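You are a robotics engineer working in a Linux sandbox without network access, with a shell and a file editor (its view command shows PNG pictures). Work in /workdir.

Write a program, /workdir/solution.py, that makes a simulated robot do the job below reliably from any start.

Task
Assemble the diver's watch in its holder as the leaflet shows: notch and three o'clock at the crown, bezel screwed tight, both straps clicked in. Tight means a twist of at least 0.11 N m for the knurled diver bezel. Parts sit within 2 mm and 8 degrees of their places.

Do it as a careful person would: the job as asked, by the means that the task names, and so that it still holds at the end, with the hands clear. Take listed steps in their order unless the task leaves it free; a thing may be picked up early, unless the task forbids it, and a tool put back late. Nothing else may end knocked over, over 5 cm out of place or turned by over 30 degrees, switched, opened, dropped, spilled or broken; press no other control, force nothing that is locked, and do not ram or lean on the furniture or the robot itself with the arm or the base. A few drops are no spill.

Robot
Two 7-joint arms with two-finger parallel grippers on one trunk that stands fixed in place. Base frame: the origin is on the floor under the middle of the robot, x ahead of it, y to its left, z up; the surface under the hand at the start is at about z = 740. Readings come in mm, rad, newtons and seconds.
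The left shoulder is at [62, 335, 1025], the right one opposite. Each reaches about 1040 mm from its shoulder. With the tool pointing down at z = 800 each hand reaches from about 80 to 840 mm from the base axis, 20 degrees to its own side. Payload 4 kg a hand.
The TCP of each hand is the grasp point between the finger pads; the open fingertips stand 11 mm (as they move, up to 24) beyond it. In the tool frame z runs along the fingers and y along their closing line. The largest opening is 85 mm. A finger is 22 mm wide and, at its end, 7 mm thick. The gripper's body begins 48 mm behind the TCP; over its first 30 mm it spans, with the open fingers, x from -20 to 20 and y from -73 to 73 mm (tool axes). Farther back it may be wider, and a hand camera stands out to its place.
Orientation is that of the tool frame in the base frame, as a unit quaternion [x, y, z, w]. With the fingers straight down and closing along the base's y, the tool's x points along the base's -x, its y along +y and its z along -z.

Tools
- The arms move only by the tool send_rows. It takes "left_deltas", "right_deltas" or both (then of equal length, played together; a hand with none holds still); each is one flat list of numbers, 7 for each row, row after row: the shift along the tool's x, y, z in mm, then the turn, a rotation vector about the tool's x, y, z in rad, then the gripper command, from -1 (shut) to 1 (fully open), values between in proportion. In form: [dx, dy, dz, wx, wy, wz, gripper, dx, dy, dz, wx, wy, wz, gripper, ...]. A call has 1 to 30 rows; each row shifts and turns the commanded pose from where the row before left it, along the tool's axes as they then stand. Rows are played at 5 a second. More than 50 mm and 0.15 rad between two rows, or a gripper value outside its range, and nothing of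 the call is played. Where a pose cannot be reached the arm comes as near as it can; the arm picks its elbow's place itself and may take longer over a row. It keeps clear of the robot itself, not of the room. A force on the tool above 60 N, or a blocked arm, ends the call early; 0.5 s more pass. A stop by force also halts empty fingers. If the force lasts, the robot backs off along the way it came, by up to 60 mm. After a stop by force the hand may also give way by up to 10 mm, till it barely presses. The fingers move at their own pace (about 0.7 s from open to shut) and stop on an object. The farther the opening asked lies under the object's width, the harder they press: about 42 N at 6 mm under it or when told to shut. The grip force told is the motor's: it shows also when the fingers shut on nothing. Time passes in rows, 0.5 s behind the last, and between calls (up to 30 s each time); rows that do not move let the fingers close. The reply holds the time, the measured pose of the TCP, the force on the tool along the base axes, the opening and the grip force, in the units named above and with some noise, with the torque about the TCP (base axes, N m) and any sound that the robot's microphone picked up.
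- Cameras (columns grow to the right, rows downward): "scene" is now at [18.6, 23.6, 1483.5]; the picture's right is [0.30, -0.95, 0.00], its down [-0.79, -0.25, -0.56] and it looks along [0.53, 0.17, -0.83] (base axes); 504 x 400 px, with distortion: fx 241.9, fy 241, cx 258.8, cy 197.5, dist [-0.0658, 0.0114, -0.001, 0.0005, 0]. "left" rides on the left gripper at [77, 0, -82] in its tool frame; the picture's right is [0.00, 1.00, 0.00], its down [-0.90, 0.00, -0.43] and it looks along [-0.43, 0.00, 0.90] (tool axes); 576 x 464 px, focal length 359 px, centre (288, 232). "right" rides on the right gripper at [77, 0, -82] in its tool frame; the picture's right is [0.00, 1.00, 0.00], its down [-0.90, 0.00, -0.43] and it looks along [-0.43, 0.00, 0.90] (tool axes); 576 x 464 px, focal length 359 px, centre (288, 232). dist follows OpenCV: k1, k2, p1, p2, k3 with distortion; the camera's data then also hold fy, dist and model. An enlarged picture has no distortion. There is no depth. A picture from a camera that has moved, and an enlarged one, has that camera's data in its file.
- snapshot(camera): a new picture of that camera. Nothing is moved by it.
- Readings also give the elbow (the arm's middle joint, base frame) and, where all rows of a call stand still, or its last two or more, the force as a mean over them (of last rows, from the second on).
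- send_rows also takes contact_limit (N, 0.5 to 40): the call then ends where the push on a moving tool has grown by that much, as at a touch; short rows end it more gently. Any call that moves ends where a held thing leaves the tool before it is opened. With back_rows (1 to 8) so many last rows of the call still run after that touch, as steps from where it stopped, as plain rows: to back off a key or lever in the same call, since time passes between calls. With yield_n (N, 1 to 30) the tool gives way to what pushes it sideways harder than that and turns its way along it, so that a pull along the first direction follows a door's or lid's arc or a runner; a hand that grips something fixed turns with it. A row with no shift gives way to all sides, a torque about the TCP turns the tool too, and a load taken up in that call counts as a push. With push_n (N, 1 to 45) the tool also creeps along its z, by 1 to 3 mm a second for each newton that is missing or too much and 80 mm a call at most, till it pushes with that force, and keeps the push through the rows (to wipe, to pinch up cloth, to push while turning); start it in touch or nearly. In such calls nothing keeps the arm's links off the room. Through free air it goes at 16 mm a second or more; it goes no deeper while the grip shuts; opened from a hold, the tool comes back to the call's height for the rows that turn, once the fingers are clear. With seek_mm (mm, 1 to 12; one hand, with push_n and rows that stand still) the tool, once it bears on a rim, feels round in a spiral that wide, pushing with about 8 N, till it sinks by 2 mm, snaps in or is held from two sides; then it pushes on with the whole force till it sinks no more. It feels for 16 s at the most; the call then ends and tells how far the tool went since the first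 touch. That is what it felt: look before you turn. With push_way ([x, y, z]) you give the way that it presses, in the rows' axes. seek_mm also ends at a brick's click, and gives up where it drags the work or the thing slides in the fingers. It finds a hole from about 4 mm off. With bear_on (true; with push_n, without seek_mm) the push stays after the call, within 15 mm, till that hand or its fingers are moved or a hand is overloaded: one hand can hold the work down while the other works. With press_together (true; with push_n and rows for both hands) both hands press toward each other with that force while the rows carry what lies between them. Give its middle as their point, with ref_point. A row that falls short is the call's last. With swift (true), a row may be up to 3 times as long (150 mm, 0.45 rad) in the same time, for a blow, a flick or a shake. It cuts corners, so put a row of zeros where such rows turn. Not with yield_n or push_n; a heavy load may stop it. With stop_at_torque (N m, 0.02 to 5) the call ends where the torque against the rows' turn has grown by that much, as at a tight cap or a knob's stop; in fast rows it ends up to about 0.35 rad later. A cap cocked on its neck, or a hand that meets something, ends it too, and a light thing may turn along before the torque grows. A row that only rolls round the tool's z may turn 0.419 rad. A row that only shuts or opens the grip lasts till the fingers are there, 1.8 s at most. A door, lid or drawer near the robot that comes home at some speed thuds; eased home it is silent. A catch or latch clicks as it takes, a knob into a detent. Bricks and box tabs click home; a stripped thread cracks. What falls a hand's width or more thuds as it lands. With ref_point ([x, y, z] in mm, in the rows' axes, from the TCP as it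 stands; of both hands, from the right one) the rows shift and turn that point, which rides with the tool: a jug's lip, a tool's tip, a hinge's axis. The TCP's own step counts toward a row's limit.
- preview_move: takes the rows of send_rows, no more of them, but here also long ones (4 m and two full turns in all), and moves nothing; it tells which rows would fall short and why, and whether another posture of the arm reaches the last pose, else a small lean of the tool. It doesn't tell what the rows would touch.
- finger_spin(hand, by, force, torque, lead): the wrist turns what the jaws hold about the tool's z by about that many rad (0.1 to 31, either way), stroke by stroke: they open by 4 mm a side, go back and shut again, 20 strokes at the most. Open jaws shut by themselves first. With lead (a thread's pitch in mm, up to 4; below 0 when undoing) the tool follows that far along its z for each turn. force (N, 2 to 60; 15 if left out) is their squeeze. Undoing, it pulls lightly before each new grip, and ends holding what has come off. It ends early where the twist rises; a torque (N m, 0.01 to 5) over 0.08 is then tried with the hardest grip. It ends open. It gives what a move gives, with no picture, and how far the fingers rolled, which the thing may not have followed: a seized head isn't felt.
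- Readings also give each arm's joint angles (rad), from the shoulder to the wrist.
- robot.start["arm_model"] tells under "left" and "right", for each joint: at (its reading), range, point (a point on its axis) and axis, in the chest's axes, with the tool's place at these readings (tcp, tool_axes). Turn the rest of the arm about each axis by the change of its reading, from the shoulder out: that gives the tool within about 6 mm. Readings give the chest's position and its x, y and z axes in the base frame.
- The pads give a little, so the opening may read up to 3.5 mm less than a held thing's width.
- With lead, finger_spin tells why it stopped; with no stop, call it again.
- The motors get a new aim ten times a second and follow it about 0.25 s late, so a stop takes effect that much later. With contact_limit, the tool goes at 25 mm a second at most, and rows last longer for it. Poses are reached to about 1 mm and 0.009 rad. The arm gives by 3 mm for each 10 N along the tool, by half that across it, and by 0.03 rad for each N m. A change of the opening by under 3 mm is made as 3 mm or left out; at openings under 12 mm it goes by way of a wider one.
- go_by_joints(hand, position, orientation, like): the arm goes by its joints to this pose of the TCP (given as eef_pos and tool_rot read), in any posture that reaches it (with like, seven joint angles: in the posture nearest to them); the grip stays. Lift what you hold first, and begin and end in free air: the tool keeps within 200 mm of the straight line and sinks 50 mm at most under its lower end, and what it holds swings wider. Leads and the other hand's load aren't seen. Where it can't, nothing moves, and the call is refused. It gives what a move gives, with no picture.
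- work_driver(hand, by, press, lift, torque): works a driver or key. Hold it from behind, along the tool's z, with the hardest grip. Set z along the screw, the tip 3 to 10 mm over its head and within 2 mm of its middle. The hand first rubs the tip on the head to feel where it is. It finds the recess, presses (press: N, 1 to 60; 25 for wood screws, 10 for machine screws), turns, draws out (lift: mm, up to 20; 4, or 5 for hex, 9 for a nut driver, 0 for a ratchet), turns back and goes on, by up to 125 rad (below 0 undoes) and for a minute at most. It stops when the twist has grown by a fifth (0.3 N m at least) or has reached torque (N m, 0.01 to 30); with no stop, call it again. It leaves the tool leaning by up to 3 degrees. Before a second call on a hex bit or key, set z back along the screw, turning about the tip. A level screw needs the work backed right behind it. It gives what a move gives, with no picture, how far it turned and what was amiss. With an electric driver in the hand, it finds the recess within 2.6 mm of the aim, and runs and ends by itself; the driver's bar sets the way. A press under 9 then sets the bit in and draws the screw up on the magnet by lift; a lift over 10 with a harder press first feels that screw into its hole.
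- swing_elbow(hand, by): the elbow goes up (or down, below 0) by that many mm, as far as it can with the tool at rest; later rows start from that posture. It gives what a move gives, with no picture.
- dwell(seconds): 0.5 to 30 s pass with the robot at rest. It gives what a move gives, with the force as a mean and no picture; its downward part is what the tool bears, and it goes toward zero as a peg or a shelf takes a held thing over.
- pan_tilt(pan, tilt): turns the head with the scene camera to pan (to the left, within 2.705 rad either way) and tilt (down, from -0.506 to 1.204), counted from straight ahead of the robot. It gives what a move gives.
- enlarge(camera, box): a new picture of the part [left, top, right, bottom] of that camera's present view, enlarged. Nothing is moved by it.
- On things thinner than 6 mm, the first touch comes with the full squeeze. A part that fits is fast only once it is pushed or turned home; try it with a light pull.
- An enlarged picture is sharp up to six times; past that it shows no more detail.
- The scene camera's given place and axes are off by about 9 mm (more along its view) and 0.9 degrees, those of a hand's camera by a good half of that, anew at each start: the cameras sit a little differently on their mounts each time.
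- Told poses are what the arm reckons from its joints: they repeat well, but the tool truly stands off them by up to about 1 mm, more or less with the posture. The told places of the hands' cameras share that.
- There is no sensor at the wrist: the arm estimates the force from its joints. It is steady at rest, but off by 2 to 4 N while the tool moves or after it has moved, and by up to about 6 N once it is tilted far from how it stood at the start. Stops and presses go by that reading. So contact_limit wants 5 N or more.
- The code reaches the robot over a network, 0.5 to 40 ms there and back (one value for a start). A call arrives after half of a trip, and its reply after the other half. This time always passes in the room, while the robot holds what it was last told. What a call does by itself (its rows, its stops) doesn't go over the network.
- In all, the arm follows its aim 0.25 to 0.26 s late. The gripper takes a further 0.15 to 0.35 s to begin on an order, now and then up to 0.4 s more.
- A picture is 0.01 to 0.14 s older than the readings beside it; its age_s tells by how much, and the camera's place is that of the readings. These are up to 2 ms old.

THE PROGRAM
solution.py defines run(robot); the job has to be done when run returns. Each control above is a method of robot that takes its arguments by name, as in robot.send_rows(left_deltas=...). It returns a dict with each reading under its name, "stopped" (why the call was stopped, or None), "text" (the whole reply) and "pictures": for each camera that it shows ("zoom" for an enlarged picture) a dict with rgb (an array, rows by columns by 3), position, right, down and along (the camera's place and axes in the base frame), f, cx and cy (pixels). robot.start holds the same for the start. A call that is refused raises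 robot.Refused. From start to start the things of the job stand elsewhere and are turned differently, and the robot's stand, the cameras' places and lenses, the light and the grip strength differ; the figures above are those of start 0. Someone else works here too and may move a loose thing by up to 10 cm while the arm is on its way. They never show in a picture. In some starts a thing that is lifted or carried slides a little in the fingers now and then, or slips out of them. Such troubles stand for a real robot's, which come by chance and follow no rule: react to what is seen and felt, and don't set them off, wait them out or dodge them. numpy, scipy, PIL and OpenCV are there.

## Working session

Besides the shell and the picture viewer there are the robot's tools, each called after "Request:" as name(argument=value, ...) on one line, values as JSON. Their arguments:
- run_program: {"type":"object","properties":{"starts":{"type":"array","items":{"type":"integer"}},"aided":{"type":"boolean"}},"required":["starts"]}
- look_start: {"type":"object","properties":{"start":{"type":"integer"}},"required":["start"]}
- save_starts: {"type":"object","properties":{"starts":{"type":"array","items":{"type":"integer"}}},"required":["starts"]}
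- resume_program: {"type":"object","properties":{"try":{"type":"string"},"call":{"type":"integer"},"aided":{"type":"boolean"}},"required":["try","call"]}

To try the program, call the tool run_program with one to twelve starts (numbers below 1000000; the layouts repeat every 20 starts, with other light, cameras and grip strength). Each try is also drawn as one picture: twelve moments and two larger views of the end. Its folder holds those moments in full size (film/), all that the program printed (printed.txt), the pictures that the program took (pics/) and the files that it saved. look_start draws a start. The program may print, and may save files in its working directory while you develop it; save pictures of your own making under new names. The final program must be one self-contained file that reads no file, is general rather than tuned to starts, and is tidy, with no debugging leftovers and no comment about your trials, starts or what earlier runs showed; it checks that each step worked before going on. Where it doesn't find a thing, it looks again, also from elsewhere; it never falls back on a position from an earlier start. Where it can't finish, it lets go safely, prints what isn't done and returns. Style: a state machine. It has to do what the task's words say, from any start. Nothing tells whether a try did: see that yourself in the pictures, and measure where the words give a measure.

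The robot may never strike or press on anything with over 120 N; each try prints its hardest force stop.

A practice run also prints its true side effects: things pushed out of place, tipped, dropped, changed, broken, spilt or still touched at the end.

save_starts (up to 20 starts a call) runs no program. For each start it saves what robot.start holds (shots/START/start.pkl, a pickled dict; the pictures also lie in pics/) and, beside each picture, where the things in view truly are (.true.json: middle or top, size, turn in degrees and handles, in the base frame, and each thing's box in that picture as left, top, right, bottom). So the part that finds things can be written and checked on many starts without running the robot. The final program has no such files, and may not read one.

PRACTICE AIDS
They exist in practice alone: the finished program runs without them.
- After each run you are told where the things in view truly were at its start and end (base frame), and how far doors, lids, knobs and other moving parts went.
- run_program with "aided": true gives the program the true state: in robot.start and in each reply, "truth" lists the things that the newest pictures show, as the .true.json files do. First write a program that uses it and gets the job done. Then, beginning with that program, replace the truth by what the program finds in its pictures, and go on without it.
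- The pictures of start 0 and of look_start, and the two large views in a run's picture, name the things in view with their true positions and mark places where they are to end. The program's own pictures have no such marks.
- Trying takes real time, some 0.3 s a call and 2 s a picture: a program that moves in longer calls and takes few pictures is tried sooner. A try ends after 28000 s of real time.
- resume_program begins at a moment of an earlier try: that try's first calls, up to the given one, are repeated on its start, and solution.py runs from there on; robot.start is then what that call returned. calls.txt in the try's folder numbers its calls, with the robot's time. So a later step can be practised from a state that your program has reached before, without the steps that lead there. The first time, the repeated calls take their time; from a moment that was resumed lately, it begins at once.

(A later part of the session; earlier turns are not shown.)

```bash
cd /workdir; cat src/c_vision.py
```

```text
# ---------------------------------------------------------------- vision

SIGHT_STEPS = np.r_[0.25, 0.6, 1, 1.5, 2, 3, 4, 5, 6.5, 8:20:2, 20:72:4]


def ramp(values, low, high):
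    return np.clip((values - low) / (high - low), 0, 1)


def structure(image, blur):
    """The squared colour gradient at each pixel: xx, xy and yy."""
    image = cv2.GaussianBlur(image.astype(np.float32), (0, 0), blur)
    gx, gy = (cv2.Sobel(image, cv2.CV_32F, dx, 1 - dx, scale=0.125) for dx in (1, 0))
    return np.dstack([(gx * gx).sum(2), (gx * gy).sum(2), (gy * gy).sum(2)])


class Camera:
    """Where the camera sits on the hand, and how it shows white."""

    def __init__(self, mount):
        self.mount = mount
        self.white = np.ones(3, np.float32)


class View:
    """A picture, with the pose and the opening of the hand that took it."""

    def __init__(self, camera, picture, tool, width):
        self.camera, self.tool, self.width = camera, tool, width
        self.rgb, self.f = picture["rgb"], picture["f"]
        self.centre = np.array([picture["cx"], picture["cy"]]) - 0.5
        self.structure = structure(self.rgb, 1.1)

    @property
    def eye(self):
        return self.tool * self.camera.mount

    def project(self, points, eye=None):
        q = (eye or self.eye).local(points)
        return self.centre + self.f * q[..., :2] / q[..., 2:]

    def shows(self, points, blockers):
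        """Which points are in the picture, hidden by neither the fingers nor a (thing, pose)."""
        pixels = self.project(points)
        shown = ((pixels > 2) & (pixels < np.array(self.rgb.shape[1::-1]) - 3)).all(1)
        return shown & in_sight(points, self.eye.p, [(fingers(self.width), self.tool)]
                                + [(thing.solids, pose) for thing, pose in blockers if not thing.clear])

    def edges(self, thing, pose, solids, gap, others=()):
        points, tangents = outline(solids, pose, self.eye.p, gap)
        shown = self.shows(points, [(thing, pose), *others])
        shown &= in_sight(points, self.eye.p, [(thing.solids, pose)]) if thing.clear else True
        return points[shown], tangents[shown]


def outline(solids, pose, eye, gap):
    points, tangents = zip(*(solid.edges(pose.local(eye), gap) for solid in solids))
    return pose(np.vstack(points)), np.vstack(tangents) @ pose.R.T


def in_sight(points, eye, bodies):
    rays = points[:, None] + unit(eye - points)[:, None] * SIGHT_STEPS[:, None]
    free = np.ones(len(points), bool)
    for solids, pose in bodies:
        local = pose.local(rays)
        for solid in solids:
            free &= ~solid.contains(local).any(1)
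    return free


class Plan:
    """Views from one place, redrawn on a level plane as maps of edges and colours."""

    def __init__(self, views, middle, span, pixel):
        self.eye, self.pixel = views[0].eye.p, pixel
        self.size = int(2 * span / pixel)
        self.corner = np.array(middle, float) - np.array([1, 1, 0]) * (self.size - 1) * pixel / 2
        image = np.zeros((self.size, self.size, 3), np.uint8)
        seen = np.zeros((self.size, self.size), np.uint8)
        square = np.float32([[0, 0], [1, 0], [1, 1], [0, 1]]) * 20 + self.size / 2
        for view in views:
            pixels = view.project(self.corner + np.c_[square * pixel, np.zeros(4)])
            warp = cv2.getPerspectiveTransform(np.float32(pixels), square)
            shrink = np.linalg.norm(pixels[1] - pixels[0]) / 20
            smooth = cv2.GaussianBlur(view.rgb, (0, 0), 0.4 * shrink)
            inside = cv2.warpPerspective(np.ones(smooth.shape[:2], np.uint8), warp, seen.shape, flags=cv2.INTER_NEAREST)
            drawn = cv2.warpPerspective(smooth, warp, seen.shape, borderMode=cv2.BORDER_REPLICATE)
            image[inside > 0] = drawn[inside > 0]
            seen |= inside
        seen = cv2.erode(seen, np.ones((5, 5), np.uint8))
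        xx, xy, yy = cv2.split(structure(image, 0.7))
        self.image = image = cv2.GaussianBlur(image.astype(np.float32), (0, 0), 0.7) / views[0].camera.white
        r, g, b = cv2.split(image)
        brightest, dimmest = image.max(2), image.min(2)
        self.maps = {
            "edge": np.dstack([xx - yy, 2 * xy]) * (seen / (xx + yy + 30))[..., None],
            "blue": ramp((b - np.maximum(r, g)) / (b + 10), 0.1, 0.28),
            "orange": ramp((r - g) / (r + 10), 0.28, 0.4),
            "pale": ramp(dimmest / (brightest + 1), 0.55, 0.75) * ramp(dimmest, 70, 120)}

    def place(self, points):
        """Where points show on the plane, in mm from its corner."""
        reach = (self.corner[2] - self.eye[2]) / (points[:, 2:] - self.eye[2])
        return (self.eye + (points - self.eye) * reach - self.corner)[:, :2]

    def match(self, thing, yaws, cell, view=None):
        """The best score and yaw of a thing at each cell. With a view, it is drawn as that view sees it."""
        cells = round(self.size * self.pixel / cell)
        cell = self.size * self.pixel / cells
        maps = {name: cv2.GaussianBlur(cv2.resize(self.maps[name], (cells, cells), interpolation=cv2.INTER_AREA), (0, 0), 0.6)
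                for name in ["edge"] + [tint[0] for tint in thing.tints]}
        middle = self.corner + np.array([1, 1, 0]) * (self.size - 1) * self.pixel / 2
        faces = [(colour, [np.vstack([s.face(max(0.8, cell * 0.7)) for s in solids]) for solids in (where, where_not)])
                 for colour, where, where_not in thing.tints]

        def spots(points):
            return self.place(points) - (middle - self.corner)[:2] if view else (points - middle)[:, :2]

        def correlate(name, points, weights):
            xy = spots(points) / cell
            half = int(np.abs(xy).max()) + 2
            kernel = splat(xy + half, weights, 2 * half + 1)
            padded = cv2.copyMakeBorder(maps[name], half, half, half, half, cv2.BORDER_CONSTANT)
            return cv2.matchTemplate(padded, kernel, cv2.TM_CCORR)

        best, best_yaw = np.full((cells, cells), -1.0, np.float32), np.zeros((cells, cells), np.float32)
        for yaw in yaws:
            pose = Pose(middle - UP * thing.top, turn(z=yaw))
            if view:
                points, tangents = view.edges(thing, pose, thing.solids, cell)
            else:
                points, tangents = outline(thing.solids, pose, middle + UP * 1e4, cell)
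                upper = points[:, 2] > middle[2] - 6
                points, tangents = points[upper], tangents[upper]
            if len(points) < 10:
                continue
            along = spots(points + tangents) - spots(points)
            angle = 2 * np.arctan2(along[:, 1], along[:, 0])
            score = np.maximum(correlate("edge", points, -np.c_[np.cos(angle), np.sin(angle)] / len(points)), 0)
            for colour, areas in faces:
                areas = [pose(area)[view.shows(pose(area), [])] if view else pose(area) for area in areas]
                weights = np.concatenate([np.full(len(area), sign / (len(area) + 1)) for area, sign in zip(areas, (1, -1))])
                score *= ramp(correlate(colour, np.vstack(areas), weights[:, None]), -0.1, 1) if len(weights) else 0
            best_yaw[score > best] = yaw
            best = np.maximum(best, score)
        return best, best_yaw

    def pose_at(self, thing, scores, yaws):
        row, column = np.unravel_index(scores.argmax(), scores.shape)
        xy = (np.array([column, row]) + 0.5) * self.size * self.pixel / len(scores) - self.pixel / 2
        return Pose(self.corner + [*xy, -thing.top], turn(z=yaws[row, column]))


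def splat(xy, weights, size):
    """Spread weights at fractional positions over a square image."""
    image = np.zeros((size, size, weights.shape[1]), np.float32)
    low = np.floor(xy).astype(int)
    for step in ((0, 0), (0, 1), (1, 0), (1, 1)):
        share = (1 - np.abs(xy - low - step)).prod(1, keepdims=True)
        np.add.at(image, (low[:, 1] + step[1], low[:, 0] + step[0]), weights * share)
    return image


ACROSS = np.arange(-3.0, 3.01, 0.08)


def edge_profiles(view, pose, points, tangents):
    """Edges found across each model edge: how sure, at what offset, and how the offset goes with the pose."""
    pixels = view.project(points)
    normals = unit((view.project(points + 0.1 * tangents) - pixels)[:, ::-1] * [1, -1])
    scale = view.f / view.eye.local(points)[:, 2]
    spots = np.float32(pixels[:, None] + (normals * scale[:, None])[:, None] * ACROSS[:, None])
    xx, xy, yy = cv2.split(cv2.remap(view.structure, spots, None, cv2.INTER_LINEAR))
    nx, ny = normals[:, :1], normals[:, 1:]
    energy = np.maximum(xx * nx * nx + 2 * xy * nx * ny + yy * ny * ny, 0)
    strength = gaussian_filter1d(np.sqrt(energy), 0.8, axis=1)
    before, after = np.roll(strength, 1, 1), np.roll(strength, -1, 1)
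    peaks = (strength > before) & (strength >= after)
    peaks[:, [0, -1]] = False
    sure = peaks * (energy / (xx + yy + 1e-3)) ** 4 * energy / (energy + 16)
    offsets = ACROSS + 0.04 * peaks * (after - before) / np.maximum(2 * strength - before - after, 1e-6)
    local = pose.local(points)
    slopes = np.stack([((view.project(pose.changed(step)(local)) - pixels) * normals).sum(1) / scale / 0.01
                       for step in np.eye(6) * 0.01], axis=1)
    return sure, offsets, slopes


def fit(views, thing, pose, doubt, others=(), solids=None):
    """Lay a thing's edges on those in the views. Returns its pose and the share of edges that were met.

    doubt says by how much each of the six numbers of the given pose may be wrong.
    """
    doubt, start, moved, met = np.array(doubt, float), pose, np.zeros(6), 0.0
    for tries, stray in ((3000, 0.8), (300, 0.25), (1, 0.1)):
        found = [(view, *view.edges(thing, pose, solids or thing.solids + thing.key, 0.7, others)) for view in views]
        found = [edge_profiles(view, pose, points, tangents) for view, points, tangents in found if len(points)]
        if sum(len(sure) for sure, _, _ in found) < 12:
            return start, 0.0
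        sure, offsets, slopes = (np.vstack(each) for each in zip(*found))
        slopes = slopes * doubt
        spread = np.linalg.cholesky(np.linalg.inv(np.eye(6) + slopes.T @ slopes / len(slopes) / stray ** 2))
        guesses = np.random.default_rng(0).normal(size=(tries, 6)) @ spread.T
        guesses[0] = 0
        soft = np.minimum(gaussian_filter1d(sure, 4, axis=1, mode="constant") * 10, 1)
        index = np.clip(np.rint((guesses @ slopes.T - ACROSS[0]) / 0.08).astype(int), 0, len(ACROSS) - 1)
        order = np.argsort(-soft[np.arange(len(sure)), index].sum(1))
        results = [settle(sure, offsets, slopes, guess, moved) for guess in [guesses[0], *guesses[order[:min(tries - 1, 10)]]]]
        met, step = max(results, key=lambda result: result[0] - 0.002 * ((result[1] + moved) ** 2).sum())
        moved = moved + step
        pose = start.changed(moved * doubt)
    return pose, met


def settle(sure, offsets, slopes, step, moved):
    """Draw a guess towards the nearest edges, looking ever more narrowly."""
    for width in (0.4, 0.3, 0.3, 0.2, 0.2, 0.15, 0.15, 0.15):
        pull = sure * np.exp(-0.5 * ((offsets - (slopes @ step)[:, None]) / width) ** 2)
        total = pull.sum(1) + 1e-9
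        weight = np.minimum(total, 1) / (3 * width) ** 2
        aim = (pull * offsets).sum(1) / total
        step = np.linalg.solve(slopes.T * weight @ slopes + np.eye(6), slopes.T @ (weight * aim) - moved)
    return pull.max(1).mean(), step


def search(view, thing, guess, span, swing):
    """The best match within span mm and swing degrees of a guess, at the guess's height, and its score."""
    plan = Plan([view], guess([0, 0, thing.top]), span + thing.reach + 8, 0.3)
    yaws = guess.yaw + (np.zeros(1) if thing.round else np.arange(-swing, swing + 1, 3.0))
    scores, best_yaws = plan.match(thing, yaws, max(0.45, thing.reach / 70), view)
    off = (np.arange(len(scores)) + 0.5) * plan.size * plan.pixel / len(scores) - plan.size * plan.pixel / 2
    scores[np.hypot(off, off[:, None]) > span] = 0
    return plan.pose_at(thing, scores, best_yaws), scores.max()


def crossing(eyes, points):
    """Where the lines of sight from eyes to points meet, and by how much they miss."""
    across = [np.eye(3) - np.outer(d, d) for d in unit(np.array(points) - eyes)]
    point = np.linalg.solve(sum(across), sum(a @ eye for a, eye in zip(across, eyes)))
    return point, sum(np.linalg.norm(a @ (point - eye)) for a, eye in zip(across, eyes))


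def turned_to_key(views, thing, pose):
    """A round thing's pose, turned so that its key marks lie on those in the views."""
    yaws, scores = np.arange(-180, 180, 1.0), 0
    for view in views:
        for mark in thing.key:
            points, tangents = mark.edges(UP, 0.4)
            turns = Rotation.from_euler("z", yaws[:, None], degrees=True).as_matrix()
            points, tangents = (np.einsum("yij,nj->yni", turns, v).reshape(-1, 3) for v in (points, tangents))
            sure, offsets, _ = edge_profiles(view, pose, pose(points), tangents @ pose.R.T)
            scores += (sure * np.exp(-0.5 * (offsets / 0.25) ** 2)).max(1).reshape(len(yaws), -1).sum(1)
    return pose.changed([0, 0, 0, 0, 0, yaws[np.argmax(scores)]])


def survey(views, things, middle, taken):
    """Likely places of each thing in a wide view, best first. taken lists (thing, pose) that are known."""
    plan, taken, places = Plan(views, middle, 370, 0.45), list(taken), {}
    for thing in things:
        count = 1 if thing.round else 48 if thing.reach < 20 else 90
        scores, yaws = plan.match(thing, np.arange(count) * 360 / count, max(0.8, thing.reach / 28))
        along = (np.arange(len(scores)) + 0.5) * plan.size * plan.pixel / len(scores)
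        cells = plan.corner + np.dstack([*np.meshgrid(along, along), np.zeros_like(scores)])
        for other, pose in taken:
            local = np.abs(pose.level().local(cells))
            (x, y), rounded = other.covers, other.round
            scores[np.hypot(local[..., 0], local[..., 1]) < x if rounded else (local[..., 0] < x) & (local[..., 1] < y)] = 0
        places[thing] = []
        while len(places[thing]) < 3 and scores.max() > 0.5 * thing.plain:
            pose = plan.pose_at(thing, scores, yaws)
            if not places[thing] and scores.max() > thing.plain:
                taken.append((thing, pose))
            places[thing].append(pose)
            scores[np.hypot(*(cells - pose.p)[..., :2].T).T < thing.reach] = 0
    return places


def calibrate(camera, told, holder, sightings):
    """The camera's mount and the holder's pose that explain best where the holder showed in each view."""
    marks = np.array([(*at, 4.6) for at in PINS] + [(*at, SCREW_Z) for at in SCREWS])
    doubt = np.array([6, 6, 6, 0.6, 0.6, 0.6, 30, 30, 6, 0.05, 0.05, 10])

    def misses(x):
        mount, points = told.changed(x[:6]), holder.changed(x[6:])(marks)
        return np.concatenate([(view.project(points, view.tool * mount) - view.project(seen(marks), eye)).ravel()
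                               * eye.local(points)[:, 2].repeat(2) / view.f / 0.15
                               for view, eye, seen in sightings] + [x / doubt])

    best = least_squares(misses, np.zeros(12), loss="soft_l1", x_scale=doubt)
    camera.mount = told.changed(best.x[:6])
    return holder.changed(best.x[6:]), 0.15 * np.abs(best.fun[:-12]).mean()
```

```bash
cd /workdir; cat src/d_arm.py; cat dev/t.py; cat dev/mont.py
```

```text
# ---------------------------------------------------------------- the arm

DOWN = np.diag([1.0, -1.0, -1.0])      # fingers down, the camera on the side of +x
UPRIGHT_REACH = 705.0                  # farther from the shoulder than this, the hand has to lean
WRIST_TO_TIPS = 330.0
SMALL_STEP = 2.3                       # the shortest step that the arm follows well


class Trouble(Exception):
    """Something did not go as planned."""


def bearing(pose):
    """To which side of the hand the camera stands, within the range that the wrist can turn through."""
    return wrap(pose.yaw - 5) + 5


class Arm:
    """The left arm with its gripper and camera. Keeps track of the pose that it has commanded."""

    def __init__(self, robot):
        self.robot, self.reading, self.heard = robot, robot.start, ""
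        self.aim = self.tool
        self.opening = min(self.width, 85.0)
        chest = Pose(robot.start["chest position"], np.array(robot.start["chest axes"]).T)
        self.shoulder = chest(robot.start["arm_model"]["left"]["point"][1])
        self.told_mount = self.tool.inverse() * self.camera_of(robot.start["pictures"]["left"])
        self.camera = Camera(self.told_mount)

    @staticmethod
    def camera_of(picture):
        axes = np.c_[picture["right"], picture["down"], picture["along"]]
        return Pose(picture["position"], Rotation.from_matrix(axes).as_matrix())

    @property
    def tool(self):
        return Pose(self.reading["left_eef_pos"], Rotation.from_quat(self.reading["left_tool_rot"]).as_matrix())

    @property
    def width(self):
        return self.reading["left_width"]

    @property
    def tips(self):
        return self.tool([0, 0, tip_length(self.width)])

    @property
    def force(self):
        return np.array(self.reading.get("left_mean force", self.reading["left_wrist_force"]))

    def call(self, control, **arguments):
        reply = getattr(self.robot, control)(**arguments)
        self.heard += "".join(line for line in reply["text"].splitlines() if line.startswith("heard"))
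        if "left_eef_pos" in reply:
            self.reading = reply
        return reply

    def lean(self, point):
        """The turn that tips the fingers outwards as far as it takes to reach a point."""
        away = (point - self.shoulder) * [1, 1, 0]
        angle = math.degrees(math.asin(np.clip((np.linalg.norm(away) - UPRIGHT_REACH) / WRIST_TO_TIPS, 0, 0.5)))
        return turn(*(angle * np.cross(unit(away), UP)))

    def over(self, tips, side, width):
        """The tool's pose with the fingertips at a point and the camera to that side."""
        return Pose(tips, self.lean(tips) @ turn(z=side) @ DOWN) * Pose((0, 0, -tip_length(width)))

    def rows_to(self, goal, step, turn_step):
        start, sides = self.aim, (bearing(self.aim), bearing(goal))
        first, last = turn(z=-sides[0]) @ start.R, turn(z=-sides[1]) @ goal.R
        nod = Rotation.from_matrix(last @ first.T).as_rotvec(degrees=True)
        count = math.ceil(max(np.linalg.norm(goal.p - start.p) / step,
                              math.hypot(sides[1] - sides[0], np.linalg.norm(nod)) / turn_step, 0.5))
        for share in np.arange(1, count + 1) / count:
            pose = Pose(start.p + share * (goal.p - start.p),
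                        turn(z=sides[0] + share * (sides[1] - sides[0])) @ turn(*(share * nod)) @ first)
            change, self.aim = self.aim.inverse() * pose, pose
            yield [*change.p, *Rotation.from_matrix(change.R).as_rotvec()]

    def move(self, *goals, step=35.0, turn_step=8.0, rest=1, may_stop=False, **options):
        """Go through the goals, then stand still for some rows. Tells whether the move was stopped."""
        rows = [row for goal in goals for row in self.rows_to(goal, step, turn_step)] + [[0] * 6] * rest
        for first in range(0, len(rows), 30):
            numbers = [float(v) for row in rows[first:first + 30] for v in (*row, self.opening / 42.5 - 1)]
            stopped = self.call("send_rows", left_deltas=numbers, **options)["stopped"]
            if stopped:
                self.aim = self.tool
                if may_stop:
                    return True
                raise Trouble(stopped)
        return False

    def shift(self, by, **options):
        return self.move(self.aim.shifted(by), **options)

    def relax(self):
        """Stop pushing: command the pose that the hand has."""
        self.move(Pose(self.tool.p, self.aim.R), step=4)

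    def rise_to(self, z):
        """Straight up, gently at first, until the fingertips are at least that high."""
        missing = z - self.aim([0, 0, tip_length(self.width)])[2]
        if missing > 1:
            self.shift(UP * missing, step=6 if missing < 40 else 12, rest=0)

    def open_to(self, width):
        if abs(width - self.opening) > 0.1:
            self.opening = float(np.clip(width, 0, 85))
            self.move(rest=3)

    def land(self, goal, within=0.3, back=UP):
        """Come to a pose exactly: each approach scatters a little, so repeat it until one is good."""
        tips = [0, 0, tip_length(self.width)]
        for attempt in range(12):
            self.move(goal.shifted(3 * back), goal, step=6)
            miss = self.tool(tips) - goal(tips)
            if math.hypot(*miss[:2]) < within * (1 + attempt / 12) and abs(miss[2]) < 0.4:
                return
            if np.linalg.norm(miss) > 4:
                break
            self.aim = self.aim.shifted(miss * max(0.3, 0.8 / (attempt + 1)))
        if np.linalg.norm(miss) > 1:
            raise Trouble("the hand does not get to its place")

    def feel(self, way, depth, limit):
        """Step along a way until the push has grown to the limit. Returns the push."""
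        self.move(rest=2)
        idle, push, count = self.force, 0.0, math.ceil(depth / SMALL_STEP)
        for _ in range(count):
            self.shift(way * SMALL_STEP, rest=2)
            push = (idle - self.force) @ way
            if push > limit:
                break
        return push

    def picture(self, left, top, width):
        rows, columns = self.robot.start["pictures"]["left"]["rgb"].shape[:2]
        height = width * rows / columns
        left, top = np.clip([left, top], 0, [columns - width, rows - height])
        box_ = [round(v) for v in (left, top, left + width, top + height)]
        picture = self.call("enlarge", camera="left", box=box_)["pictures"]["zoom"]
        axes = self.camera_of(picture).R @ self.told_mount.R.T
        return View(self.camera, picture, Pose(self.tool.p, axes), self.width)

    def look(self, point, size):
        """An enlarged picture that shows at least size mm round a point."""
        whole = self.robot.start["pictures"]["left"]
        rows, columns = whole["rgb"].shape[:2]
        x, y, depth = (self.tool * self.camera.mount).local(point)
        height = np.clip(whole["f"] * size / depth, rows / 6, rows)
        width = height * columns / rows
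        return self.picture(whole["cx"] + whole["f"] * x / depth - width / 2,
                            whole["cy"] + whole["f"] * y / depth - height / 2, width)

    def look_down_from(self, eye):
        """Enlarged pictures that together show all there is under a place, bar the strip behind the fingers."""
        self.opening = 85.0
        tool = Pose(eye, turn(z=-90) @ DOWN) * self.told_mount.inverse()
        self.rise_to(TABLE_Z + 120)
        self.move(tool, rest=2)
        rows, columns = self.robot.start["pictures"]["left"]["rgb"].shape[:2]
        return [self.picture(across * columns, down * rows, 0.38 * columns)
                for down in (0, 0.36) for across in (0, 0.31, 0.62)]

    def park_other_arm(self):
        """Take the right hand out of the way, to its own side."""
        pose = Pose(self.reading["right_eef_pos"], Rotation.from_quat(self.reading["right_tool_rot"]).as_matrix())
        way = np.array([0, min(0, -self.shoulder[1] - pose.p[1]), max(0, TABLE_Z + 280 - pose.p[2])])
        count = math.ceil(np.linalg.norm(way) / 35)
        if count:
            self.call("send_rows", right_deltas=[*map(float, way @ pose.R / count), 0, 0, 0, 1] * count)


import sys,pickle,glob,time
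for f in sorted(glob.glob('/workdir/src/[a-c]_*.py')): exec(compile(open(f).read(),f,'exec'))
np.set_printoptions(suppress=True,precision=2,linewidth=200)
M0=np.array([[0,-0.903,-0.431],[1,0,0],[0,-0.431,0.903]]); M0=Rotation.from_matrix(M0).as_matrix()
def camera0(cal=True):
    c=np.array([-6.552,2.876,6.963,0.017,-0.433,-0.203])
    m=Pose([76.9,0,-81.5],M0)
    return Camera(m.changed(c) if cal else m)
def mkview(cam,pic,rd):
    C=Rotation.from_matrix(np.c_[pic['right'],pic['down'],pic['along']]).as_matrix()
    return View(cam,pic,Pose(rd.get('left_eef_pos',pic['position']-C@M0.T@[76.9,0,-81.5]),C@M0.T),rd.get('left_width',85))
def load(cam,f):
    pic,rd=pickle.load(open(f if f.startswith('/') else '/workdir/runs/'+f.replace('/','_start0/')+'.pkl','rb'))
    return mkview(cam,pic,rd)
def draw(v,items,s=1.5,text=''):
    im=cv2.resize(v.rgb[...,::-1].copy(),None,fx=s,fy=s,interpolation=cv2.INTER_CUBIC)
    for it in items:
        th,pose=it[:2]
        P,T=v.edges(th,pose,th.solids+th.key,0.7,it[2] if len(it)>2 else ())
        for u in (v.project(P)+.5)*s-.5: cv2.circle(im,tuple(np.rint(u*8).astype(int)),7,(0,0,255),-1,cv2.LINE_AA,3)
    cv2.putText(im,text,(5,16),0,0.55,(0,255,255),1,cv2.LINE_AA)
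    return im
def sheet(ims,cols,out='/tmp/m.png'):
    ims=list(ims); ims+=[ims[0]*0]*(-len(ims)%cols)
    cv2.imwrite(out,np.vstack([np.hstack(ims[i:i+cols]) for i in range(0,len(ims),cols)]))
def ps(p): return '%s yaw %.2f tilt %.2f'%(p.p,p.yaw,p.tilt)
NAMES={'steel diver case':CASE,'notched casing ring':RING,'blue dial movement':MOVEMENT,'stemmed diver crown':CROWN,'orange dial ring':DIAL_RING,'thick diver crystal':CRYSTAL,'knurled diver bezel':BEZEL,'short diver strap':SHORT_STRAP,'long diver strap':LONG_STRAP}
import cv2,numpy as np,sys
def mont(files,cols,out,scale=1.0,flip=False,label=True):
    ims=[]
    for f in files:
        a=cv2.imread(f) if isinstance(f,str) else f
        if a is None: a=np.zeros((464,576,3),np.uint8)
        if flip: a=a[::-1,::-1].copy()
        if scale!=1: a=cv2.resize(a,None,fx=scale,fy=scale,interpolation=cv2.INTER_AREA if scale<1 else cv2.INTER_CUBIC)
        if label and isinstance(f,str): cv2.putText(a,f.split('/')[-1][:-4],(4,14),0,0.5,(0,255,255),1,cv2.LINE_AA)
        ims.append(a)
    H=max(a.shape[0] for a in ims);W=max(a.shape[1] for a in ims)
    rows=(len(ims)+cols-1)//cols
    g=np.zeros((rows*H,cols*W,3),np.uint8)
    for i,a in enumerate(ims): g[i//cols*H:i//cols*H+a.shape[0],i%cols*W:i%cols*W+a.shape[1]]=a
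    cv2.imwrite(out,g)
if __name__=='__main__':
    mont(sys.argv[5:],int(sys.argv[2]),sys.argv[1],float(sys.argv[3]),sys.argv[4]=='f')
```

```bash
cd /workdir; cat dev/lib1.py; cat dev/e13.py
```

```text
import numpy as np, cv2, pickle, math
from scipy.spatial.transform import Rotation as Rot
np.set_printoptions(suppress=True,precision=2,linewidth=200)
DOWN = np.array([[-1.,0,0],[0,1,0],[0,0,-1]])
def Rz(a): return Rot.from_euler('z', a, degrees=True).as_matrix()
def Ry(a): return Rot.from_euler('y', a, degrees=True).as_matrix()
def ori(psi, tilt=0.): return Rz(psi)@Ry(-tilt)@DOWN
UP=np.array([0,0,1.])
CAMP=np.array([76.9,0,-81.5]); CAMA=np.array([-0.431,0,0.903])
def ext(w): return 23.8-57.15*(0.9954-math.sqrt(1-(-0.096+w/114.3)**2))
OFF=np.array([1.4,0.15,0.])
CAL=np.array([-6.552,2.876,6.963,*np.radians([0.017,-0.433,-0.203])])
class Arm:
    def __init__(s,robot,h='left'):
        s.r=robot; s.h=h; s.last=robot.start; s.sync(); s.g=float(np.clip(s.last[h+'_width']/42.5-1,-1,1))
        q7=s.last[h+'_joint angles'][6]
    def pose(s): return np.array(s.last[s.h+'_eef_pos'])+OFF, Rot.from_quat(s.last[s.h+'_tool_rot']).as_matrix()
    def sync(s): s.p,s.R=s.pose()
    def call(s,name,**k):
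        o=getattr(s.r,name)(**k)
        if 'left_eef_pos' in o: s.last=o
        return o
    def path(s,pts,hold=1,step=40.,turn=0.14,**k):
        rows=[]
        for p,R,*st in pts:
            p=np.array(p,float); R=s.R if R is None else R
            rv=Rot.from_matrix(s.R.T@R).as_rotvec()
            n=max(1,math.ceil(max(np.linalg.norm(p-s.p)/(st[0] if st else step),np.linalg.norm(rv)/turn)))
            Rc=s.R
            for i in range(n):
                rows.append([*(Rc.T@(p-s.p)/n),*(rv/n),s.g]); Rc=Rc@Rot.from_rotvec(rv/n).as_matrix()
            s.p,s.R=p,R
        rows+=[[0]*6+[s.g]]*hold
        for i in range(0,len(rows),30):
            o=s.call('send_rows',**{s.h+'_deltas':[float(v) for r in rows[i:i+30] for v in r]},**k)
            if o['stopped']: print('STOP',o['stopped']); s.sync(); break
        return o
    def go(s,p,R=None,**k): return s.path([(p,R)],**k)
    def turn(s,p,a,b):
        n=max(1,math.ceil(abs(b-a)/80)); p0=s.p
        return s.path([(p0+(np.array(p)-p0)*i/n,ori(a+(b-a)*i/n)) for i in range(1,n+1)])
    def width(s,w,n=2):
        s.g=float(np.clip(w/42.5-1,-1,1)); return s.path([],hold=n)
    def land(s,p,tol=0.3,ztol=0.35,n=10,lift=3.,way=UP):
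        p=np.array(p,float)
        for i in range(n):
            s.path([(p+way*lift+(np.random.randn(3)*.5 if i else 0),None),(p,None)],hold=1)
            e=s.pose()[0]-p
            if np.hypot(*e[:2])<tol and abs(e[2])<ztol: break
            s.k=getattr(s,'k',0)+1; s.p=s.p+e*max(1/s.k,0.25)
        print('   land',i+1,e)
    def show(s,tag=''):
        l=s.last;h=s.h;p,R=s.pose()
        print(tag,'t',l['time_s'],p,'err',p-s.p,Rot.from_matrix(R@s.R.T).as_rotvec()*1000,'F',l.get(h+'_mean force',l[h+'_wrist_force']),'M',l[h+'_moment'],'w',l[h+'_width'],l[h+'_grip_force'],[x for x in l['text'].split('\n') if not x.startswith(('left','right','time_s','chest','head pan'))])
    def save(s,name,pic):
        cv2.imwrite(name+'.png',pic['rgb'][...,::-1]); pickle.dump((pic,{k:v for k,v in s.last.items() if k!='pictures'}),open(name+'.pkl','wb'))
    def zoom(s,P,size,name):
        p,R=s.pose(); MT=np.array([[0,-0.903,-0.431],[1,0,0],[0,-0.431,0.903]]); C=R@MT
        c=p+R@CAMP+C@CAL[:3]; C=C@Rot.from_rotvec(CAL[3:]).as_matrix()
        d=(np.array(P)-c)@C; u=np.array([288,232])+358.8*d[:2]/d[2]; r=max(size/2*358.8/d[2],39); rx=r*576/464
        u=np.clip(u,[rx,r],[576-rx,464-r])
        o=s.call('enlarge',camera=s.h,box=[int(v) for v in (u[0]-rx,u[1]-r,u[0]+rx,u[1]+r)]); s.save(name,o['pictures']['zoom'])
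        for t in o.get('truth',[]):
            if np.hypot(*(np.array(t['centre'][:2])-np.array(P[:2])))<70 and 'board' not in t['name']: print('      ',t['name'],t['centre'],t['yaw'],t['tilt'],t['foot_top_z'])
        return o
H=np.array([521.33,154.83,764.3])
def pick(a,name,c,psi,w,tipz,psi0,open_by=8,squeeze=3):
    c=np.array([c[0],c[1],tipz+ext(w)])
    a.g=(w+open_by)/42.5-1
    a.turn(c+UP*40,psi0,psi)
    a.go(c+UP*6,step=15); a.land(c); a.show(name+' at'); a.zoom(c-UP*ext(w),60,name+'_0')
    a.width(w-squeeze,3); a.show(name+' grip'); a.zoom(c-UP*ext(w),60,name+'_1')
    a.go(c+UP*30,step=6); a.show(name+' lifted'); a.zoom(a.p-UP*ext(w),60,name+'_2')
def put(a,name,c,psi,w,tipz,psi0,open_by=6):
    c=np.array([c[0],c[1],tipz+ext(w)])
    a.turn(c+UP*20,psi0,psi); a.show(name+' over'); a.zoom(c-UP*(ext(w)-8),75,name+'_3')
    a.go(c+UP*6,step=5); a.land(c); a.show(name+' down'); a.zoom(c-UP*ext(w),60,name+'_4')
    a.width(w+open_by,3); a.show(name+' let go'); 
    a.go(c+UP*30,step=6); a.zoom(H+UP*8,60,name+'_5')
def tr(a):
    o=a.call('snapshot',camera='left')
    print('    ',[(t['name'][:5],t['centre'],t['yaw'],t['tilt'],t['foot_top_z']) for t in o.get('truth',[]) if ('strap' in t['name'] or 'case' in t['name'] or 'crown' in t['name']) and 'board' not in t['name']])
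def press(a,C,U,s,name):
    a.width(0,4); c=C+U*s*(24.3+11); c[2]=C[2]+8+24
    a.go(c+UP*15); a.land(c+UP*1.5); o=a.path([],hold=3); F0=np.array(o['left_mean force'])
    F=np.zeros(3)
    for i in range(16):
        want=max(5,0.45*(F[2]+4)); side=F@(U*s)
        o=a.go(a.p-UP*2.3-U*s*np.clip((want-side)/1.5,-2,3),hold=2); a.show('press'); F=np.array(o['left_mean force'])-F0
        if i%2: tr(a)
        if F[2]>45 or 'snap' in o['text']: break
    a.zoom(C+U*s*30+UP*6,50,name+'_6')
    p=a.pose()[0]; a.go(p+U*s*1.0,step=4); a.go(a.p+UP*30,step=8); a.zoom(C+U*s*30+UP*6,50,name+'_7'); tr(a)
def run(robot):
    a=Arm(robot)
    X=Rz(-99)[:,0]; Y=Rz(-99)[:,1]
    C=np.array([522.0,154.9,764.1]); U=Rz(-93)[:,1]
    press(a,C,U,1,'short')
    for name,e,s in (('long',np.array([457,10,0])+Y*57.5-X*.25,-1),):
        pick(a,name,e+Y*s*18.5,-189,23.2,758.5,-270 if s>0 else -183,open_by=10,squeeze=8)
        c=C+U*s*(24.6+18.5); c[2]=C[2]+2.1-0.5+ext(23.2)
        a.go(c+UP*25,ori(-183)); a.land(c+UP*7)
        for i in range(6):
            o=a.go(a.p-UP*2.3,hold=2); a.show('down'); 
            if o['left_mean force'][2]>8 or 'click' in o['text']: break
        a.go(a.pose()[0]); a.width(33,3); a.go(a.p+UP*25,step=8)
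    press(a,C,U,-1,'long')
```

```bash
cd /workdir; for f in e5 e6 e7 e8 e9 e10 e11 e12; do echo "#### $f"; cat dev/$f.py; done | cut -c1-220
```

```text
#### e5
def run(robot):
    a=Arm(robot); a.g=-1
    X=Rz(-90)[:,0]
    a.p=a.p-X*0.3; a.R=ori(-270)
    a.width(18,3); a.go(a.p+UP*40,step=8); a.zoom(H+UP*8+X*8,60,'crown_5')
    K=H+X*25+UP*5
    a.turn(K+UP*80,-270,-180)
    R=ori(-180,-25.5); a.g=1; a.go(K-R@CAMA*130-R@CAMP,R,hold=2); a.zoom(K,24,'crown_top')
    a.turn(K+UP*120,-180,-10)
    a.go(K+[-45,0,50],ori(-5,45),hold=2); a.zoom(K,22,'crown_side')
    a.go(K+UP*120,ori(-10))
    L=np.array([833,199,873.])
    a.go([640,150,900],ori(-3,70),hold=2)
    o=a.call('snapshot',camera='left'); a.save('leaf',o['pictures']['left'])
#### e6
def run(robot):
    a=Arm(robot); a.R=ori(-270)
    pick(a,'oring',[479.2,338.3],-281,38.5,759-0.8,-270)
    put(a,'oring',H+[0,.5,0],-270,38.5,H[2]+11.8,-281)
    pick(a,'crys',[430.8,272.1],-281,38.4,759+0.3,-270)
    put(a,'crys',H+[0,.5,0],-270,38.4,H[2]+11.8,-281)
    pick(a,'bezel',[595.9,-12.2],-279,46.5,759+2.6,-270)
    c=np.array([H[0],H[1]+.5,H[2]+11.5+2.6+ext(46.5)])
    a.go(c+UP*15,ori(-270)); a.land(c+UP*3); a.zoom(H+UP*12,60,'bezel_3')
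    for i in range(5):
        o=a.go(a.p-UP*2.2,hold=2); a.show('down %d'%i); a.zoom(H+UP*12,60,'bezel_d%d'%i)
        if o['left_mean force'][2]>4: break
    o=a.call('finger_spin',hand='left',by=12,force=20,torque=0.2,lead=0.75); print(o['text']); a.sync()
    a.go(a.p+UP*30); a.zoom(H+UP*12,70,'bezel_5')
#### e7
def run(robot):
    a=Arm(robot); a.R=ori(-270); a.g=43.5/42.5-1; a.p=a.p-UP*2
    for i in range(2):
        o=a.go(a.p-UP*2.2,hold=2); a.show('down %d'%i); a.zoom(H+UP*12,60,'bezel_d%d'%i)
    a.go(a.pose()[0]); a.width(56,3); 
    c=np.array([H[0],H[1]+.3,H[2]+10.8+ext(46.5)])
    a.land(c); a.zoom(H+UP*12,60,'bezel_r')
    for i in range(5):
        o=a.call('finger_spin',hand='left',by=4,force=15,torque=0.2,lead=0.3); a.sync(); a.show('spin'); print({k:v for k,v in o.items() if not k.startswith(('left','right','chest','head','text','truth'))})
        a.zoom(H+UP*12,70,'bezel_s%d'%i)
        if o['stopped'] or 'twist' in o['text']: break
    a.go(a.p+UP*30); a.zoom(H+UP*12,70,'bezel_5')
#### e8
def run(robot):
    a=Arm(robot); a.R=ori(-270); a.g=43.5/42.5-1; a.p=a.p-UP*4.2
    a.go(a.pose()[0]); a.width(54,3)
    c=np.array([H[0],H[1],H[2]+8.6+ext(46.5)])
    for i in range(12):
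        a.go(c+UP*3,ori(-222)); a.land(c); a.width(43,3); a.show('grip %d'%i)
        o=a.path([(c-UP*.2,ori(-318))],turn=0.1,hold=2,stop_at_torque=0.2); a.show('turned')
        a.zoom(H+UP*12,60,'bezel_s%d'%i)
        if o['stopped']:
            p,R=a.pose(); psi=math.degrees(math.atan2(-R[0,1],R[1,1])); print('psi',psi)
            for k in range(1,14):
                a.go(c,ori(psi-k*1.5),hold=3); a.show('more %d'%k)
                if 'crack' in a.last['text']: break
            a.zoom(H+UP*12,60,'bezel_e')
            break
        a.width(54,2)
    a.width(54,2)
    a.go(a.p+UP*30); a.zoom(H+UP*12,70,'bezel_5')
#### e9
def run(robot):
    a=Arm(robot); a.g=43/42.5-1
    c=a.p.copy(); p,R=a.pose(); psi=math.degrees(math.atan2(-R[0,1],R[1,1]))
    def yaw(o): return [(t['name'][-6:],t['yaw']) for t in o['truth'] if 'diver' in t['name'] and 'strap' not in t['name'] or 'movem' in t['name']]
    for k in range(1,4):
        a.go(c,ori(psi+k*1.5),hold=3); a.show('back %d'%k)
    a.zoom(H+UP*12,60,'b')
    for j in range(2):
        a.width(54,2); a.go(c+UP*3,ori(-222)); a.land(c); a.width(30,4); a.show('regrip')
        for k in range(1,16):
            a.go(c,ori(-222-k*(2 if j==0 else 6)),hold=3); a.show('more %d'%k)
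            if k%5==0: a.zoom(H+UP*12,60,'b')
    a.width(54,2)
    a.go(a.p+UP*30); a.zoom(H+UP*12,70,'bezel_5')
#### e10
def run(robot):
    a=Arm(robot)
    X=Rz(-99)[:,0]; Y=Rz(-99)[:,1]
    C=np.array([522.0,154.9,764.1]); U=Rz(-93)[:,1]
    for name,e,s in (('short',np.array([471,81,0])-Y*43.5-X*.15,1),('long',np.array([457,10,0])+Y*57.5-X*.25,-1)):
        pick(a,name,e+Y*s*18.5,-189,23.2,758.5,-270 if s>0 else -183,open_by=10,squeeze=8)
        c=C+U*s*(24.6+18.5); c[2]=C[2]+2.1-0.5+ext(23.2)
        a.go(c+UP*25,ori(-183)); a.land(c+UP*7); a.zoom(C+U*s*30+UP*6,50,name+'_3')
        for i in range(6):
            o=a.go(a.p-UP*2.3,hold=2); a.show('down'); 
            if o['left_mean force'][2]>8 or 'click' in o['text']: break
        a.zoom(C+U*s*30+UP*6,50,name+'_4')
        a.go(a.pose()[0]); a.width(33,3); a.go(a.p+UP*20,step=8); a.zoom(C+U*s*30+UP*6,50,name+'_5')
        a.width(0,4); c=C+U*s*(24.9+11); c[2]=C[2]+8+24
        a.land(c+UP*3)
        for i in range(12):
            o=a.go(a.p-UP*2.3,hold=2); a.show('press'); 
            if o['left_mean force'][2]>45 or 'click' in o['text']: break
        a.zoom(C+U*s*30+UP*6,50,name+'_6')
        a.go(a.pose()[0]+UP*30,step=8); a.zoom(C+U*s*30+UP*6,50,name+'_7')
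#### e11
def run(robot):
    a=Arm(robot)
    C=np.array([522.2,154.9,764.1]); yaw=-92.7; U=Rz(yaw)[:,1]; X=Rz(yaw)[:,0]
    a.g=50/42.5-1
    c=C+UP*(7.3+ext(50))
    a.turn(c+UP*25,-183,yaw-180); 
    for s in (1,-1):
        R=Rot.from_rotvec(X*-s*0.035).as_matrix()@ori(yaw-180)
        p=c-UP*ext(50)-R[:,2]*ext(50)
        a.go(p+UP*10,R); a.land(p+UP*3); a.zoom(C+UP*6,75,'p%d_0'%s)
        for i in range(14):
            o=a.go(a.p-UP*2.3,hold=2); a.show('press'); 
            if i==5: a.zoom(C+UP*6,75,'p%d_m'%s)
            if o['left_mean force'][2]>45 or 'snap' in o['text']: break
        a.zoom(C+UP*6,75,'p%d_1'%s)
        a.go(p+UP*10,step=4)
    a.go(c+UP*25,ori(yaw-180)); a.zoom(C+UP*6,85,'done')
    a.width(0,4); k=C+X*(30.3+11)+UP*(2+24)
    a.go(k+X*6+UP*25); a.land(k+X*6)
    for i in range(3):
        a.go(a.p-X*2.3,hold=2); a.show('nudge')
    a.go(k+X*6,step=3); a.go(a.p+UP*25); a.width(60); a.zoom(C+X*15+UP*6,60,'nudged')
#### e12
def tr(a,P,name):
    p,R=a.pose(); MT=np.array([[0,-0.903,-0.431],[1,0,0],[0,-0.431,0.903]])
    o=a.call('snapshot',camera='left')
    print('    ',[(t['name'][:5],t['centre'][2],t['tilt'],t['foot_top_z']) for t in o.get('truth',[]) if ('strap' in t['name'] or 'case' in t['name']) and 'board' not in t['name']])
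def run(robot):
    a=Arm(robot)
    X=Rz(-99)[:,0]; Y=Rz(-99)[:,1]
    C=np.array([522.0,154.9,764.1]); U=Rz(-93)[:,1]
    a.go(a.p+UP*20)
    for name,e,s in (('long',np.array([457,10,0])+Y*57.5-X*.25,-1),):
        pick(a,name,e+Y*s*18.5,-189,23.2,758.5,-270 if s>0 else -183,open_by=10,squeeze=8)
        c=C+U*s*(24.6+18.5); c[2]=C[2]+2.1-0.5+ext(23.2)
        a.go(c+UP*25,ori(-183)); a.land(c+UP*7); a.zoom(C+U*s*30+UP*6,50,name+'_3')
        for i in range(6):
            o=a.go(a.p-UP*2.3,hold=2); a.show('down'); 
            if o['left_mean force'][2]>8 or 'click' in o['text']: break
        a.go(a.pose()[0]); a.width(33,3); a.go(a.p+UP*25,step=8)
    C=np.array([521.6,154.9,764.1]); yaw=-92.7; U=Rz(yaw)[:,1]; X=Rz(yaw)[:,0]
    a.g=53/42.5-1
    c=C+UP*(7.3+ext(53))
    a.turn(c+UP*25,-183,yaw-180); a.zoom(C+UP*6,85,'ready')
    for s in (1,-1):
        R=Rot.from_rotvec(X*-s*0.08).as_matrix()@ori(yaw-180)
        p=c-UP*ext(53)-R[:,2]*ext(53)-U*s*1.7+UP*2
        a.go(p+UP*10,R); a.land(p+UP*3); a.zoom(C+UP*6,75,'p%d_0'%s)
        for i in range(14):
            o=a.go(a.p-UP*2.3,hold=2); a.show('press'); 
            if i in (3,6): a.zoom(C+UP*6,75,'p%d_m%d'%(s,i))
            if o['left_mean force'][2]>45 or 'snap' in o['text']: break
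        a.zoom(C+UP*6,75,'p%d_1'%s)
        a.go(p+UP*10,step=4)
    a.go(c+UP*25,ori(yaw-180)); a.zoom(C+UP*6,85,'done')
```

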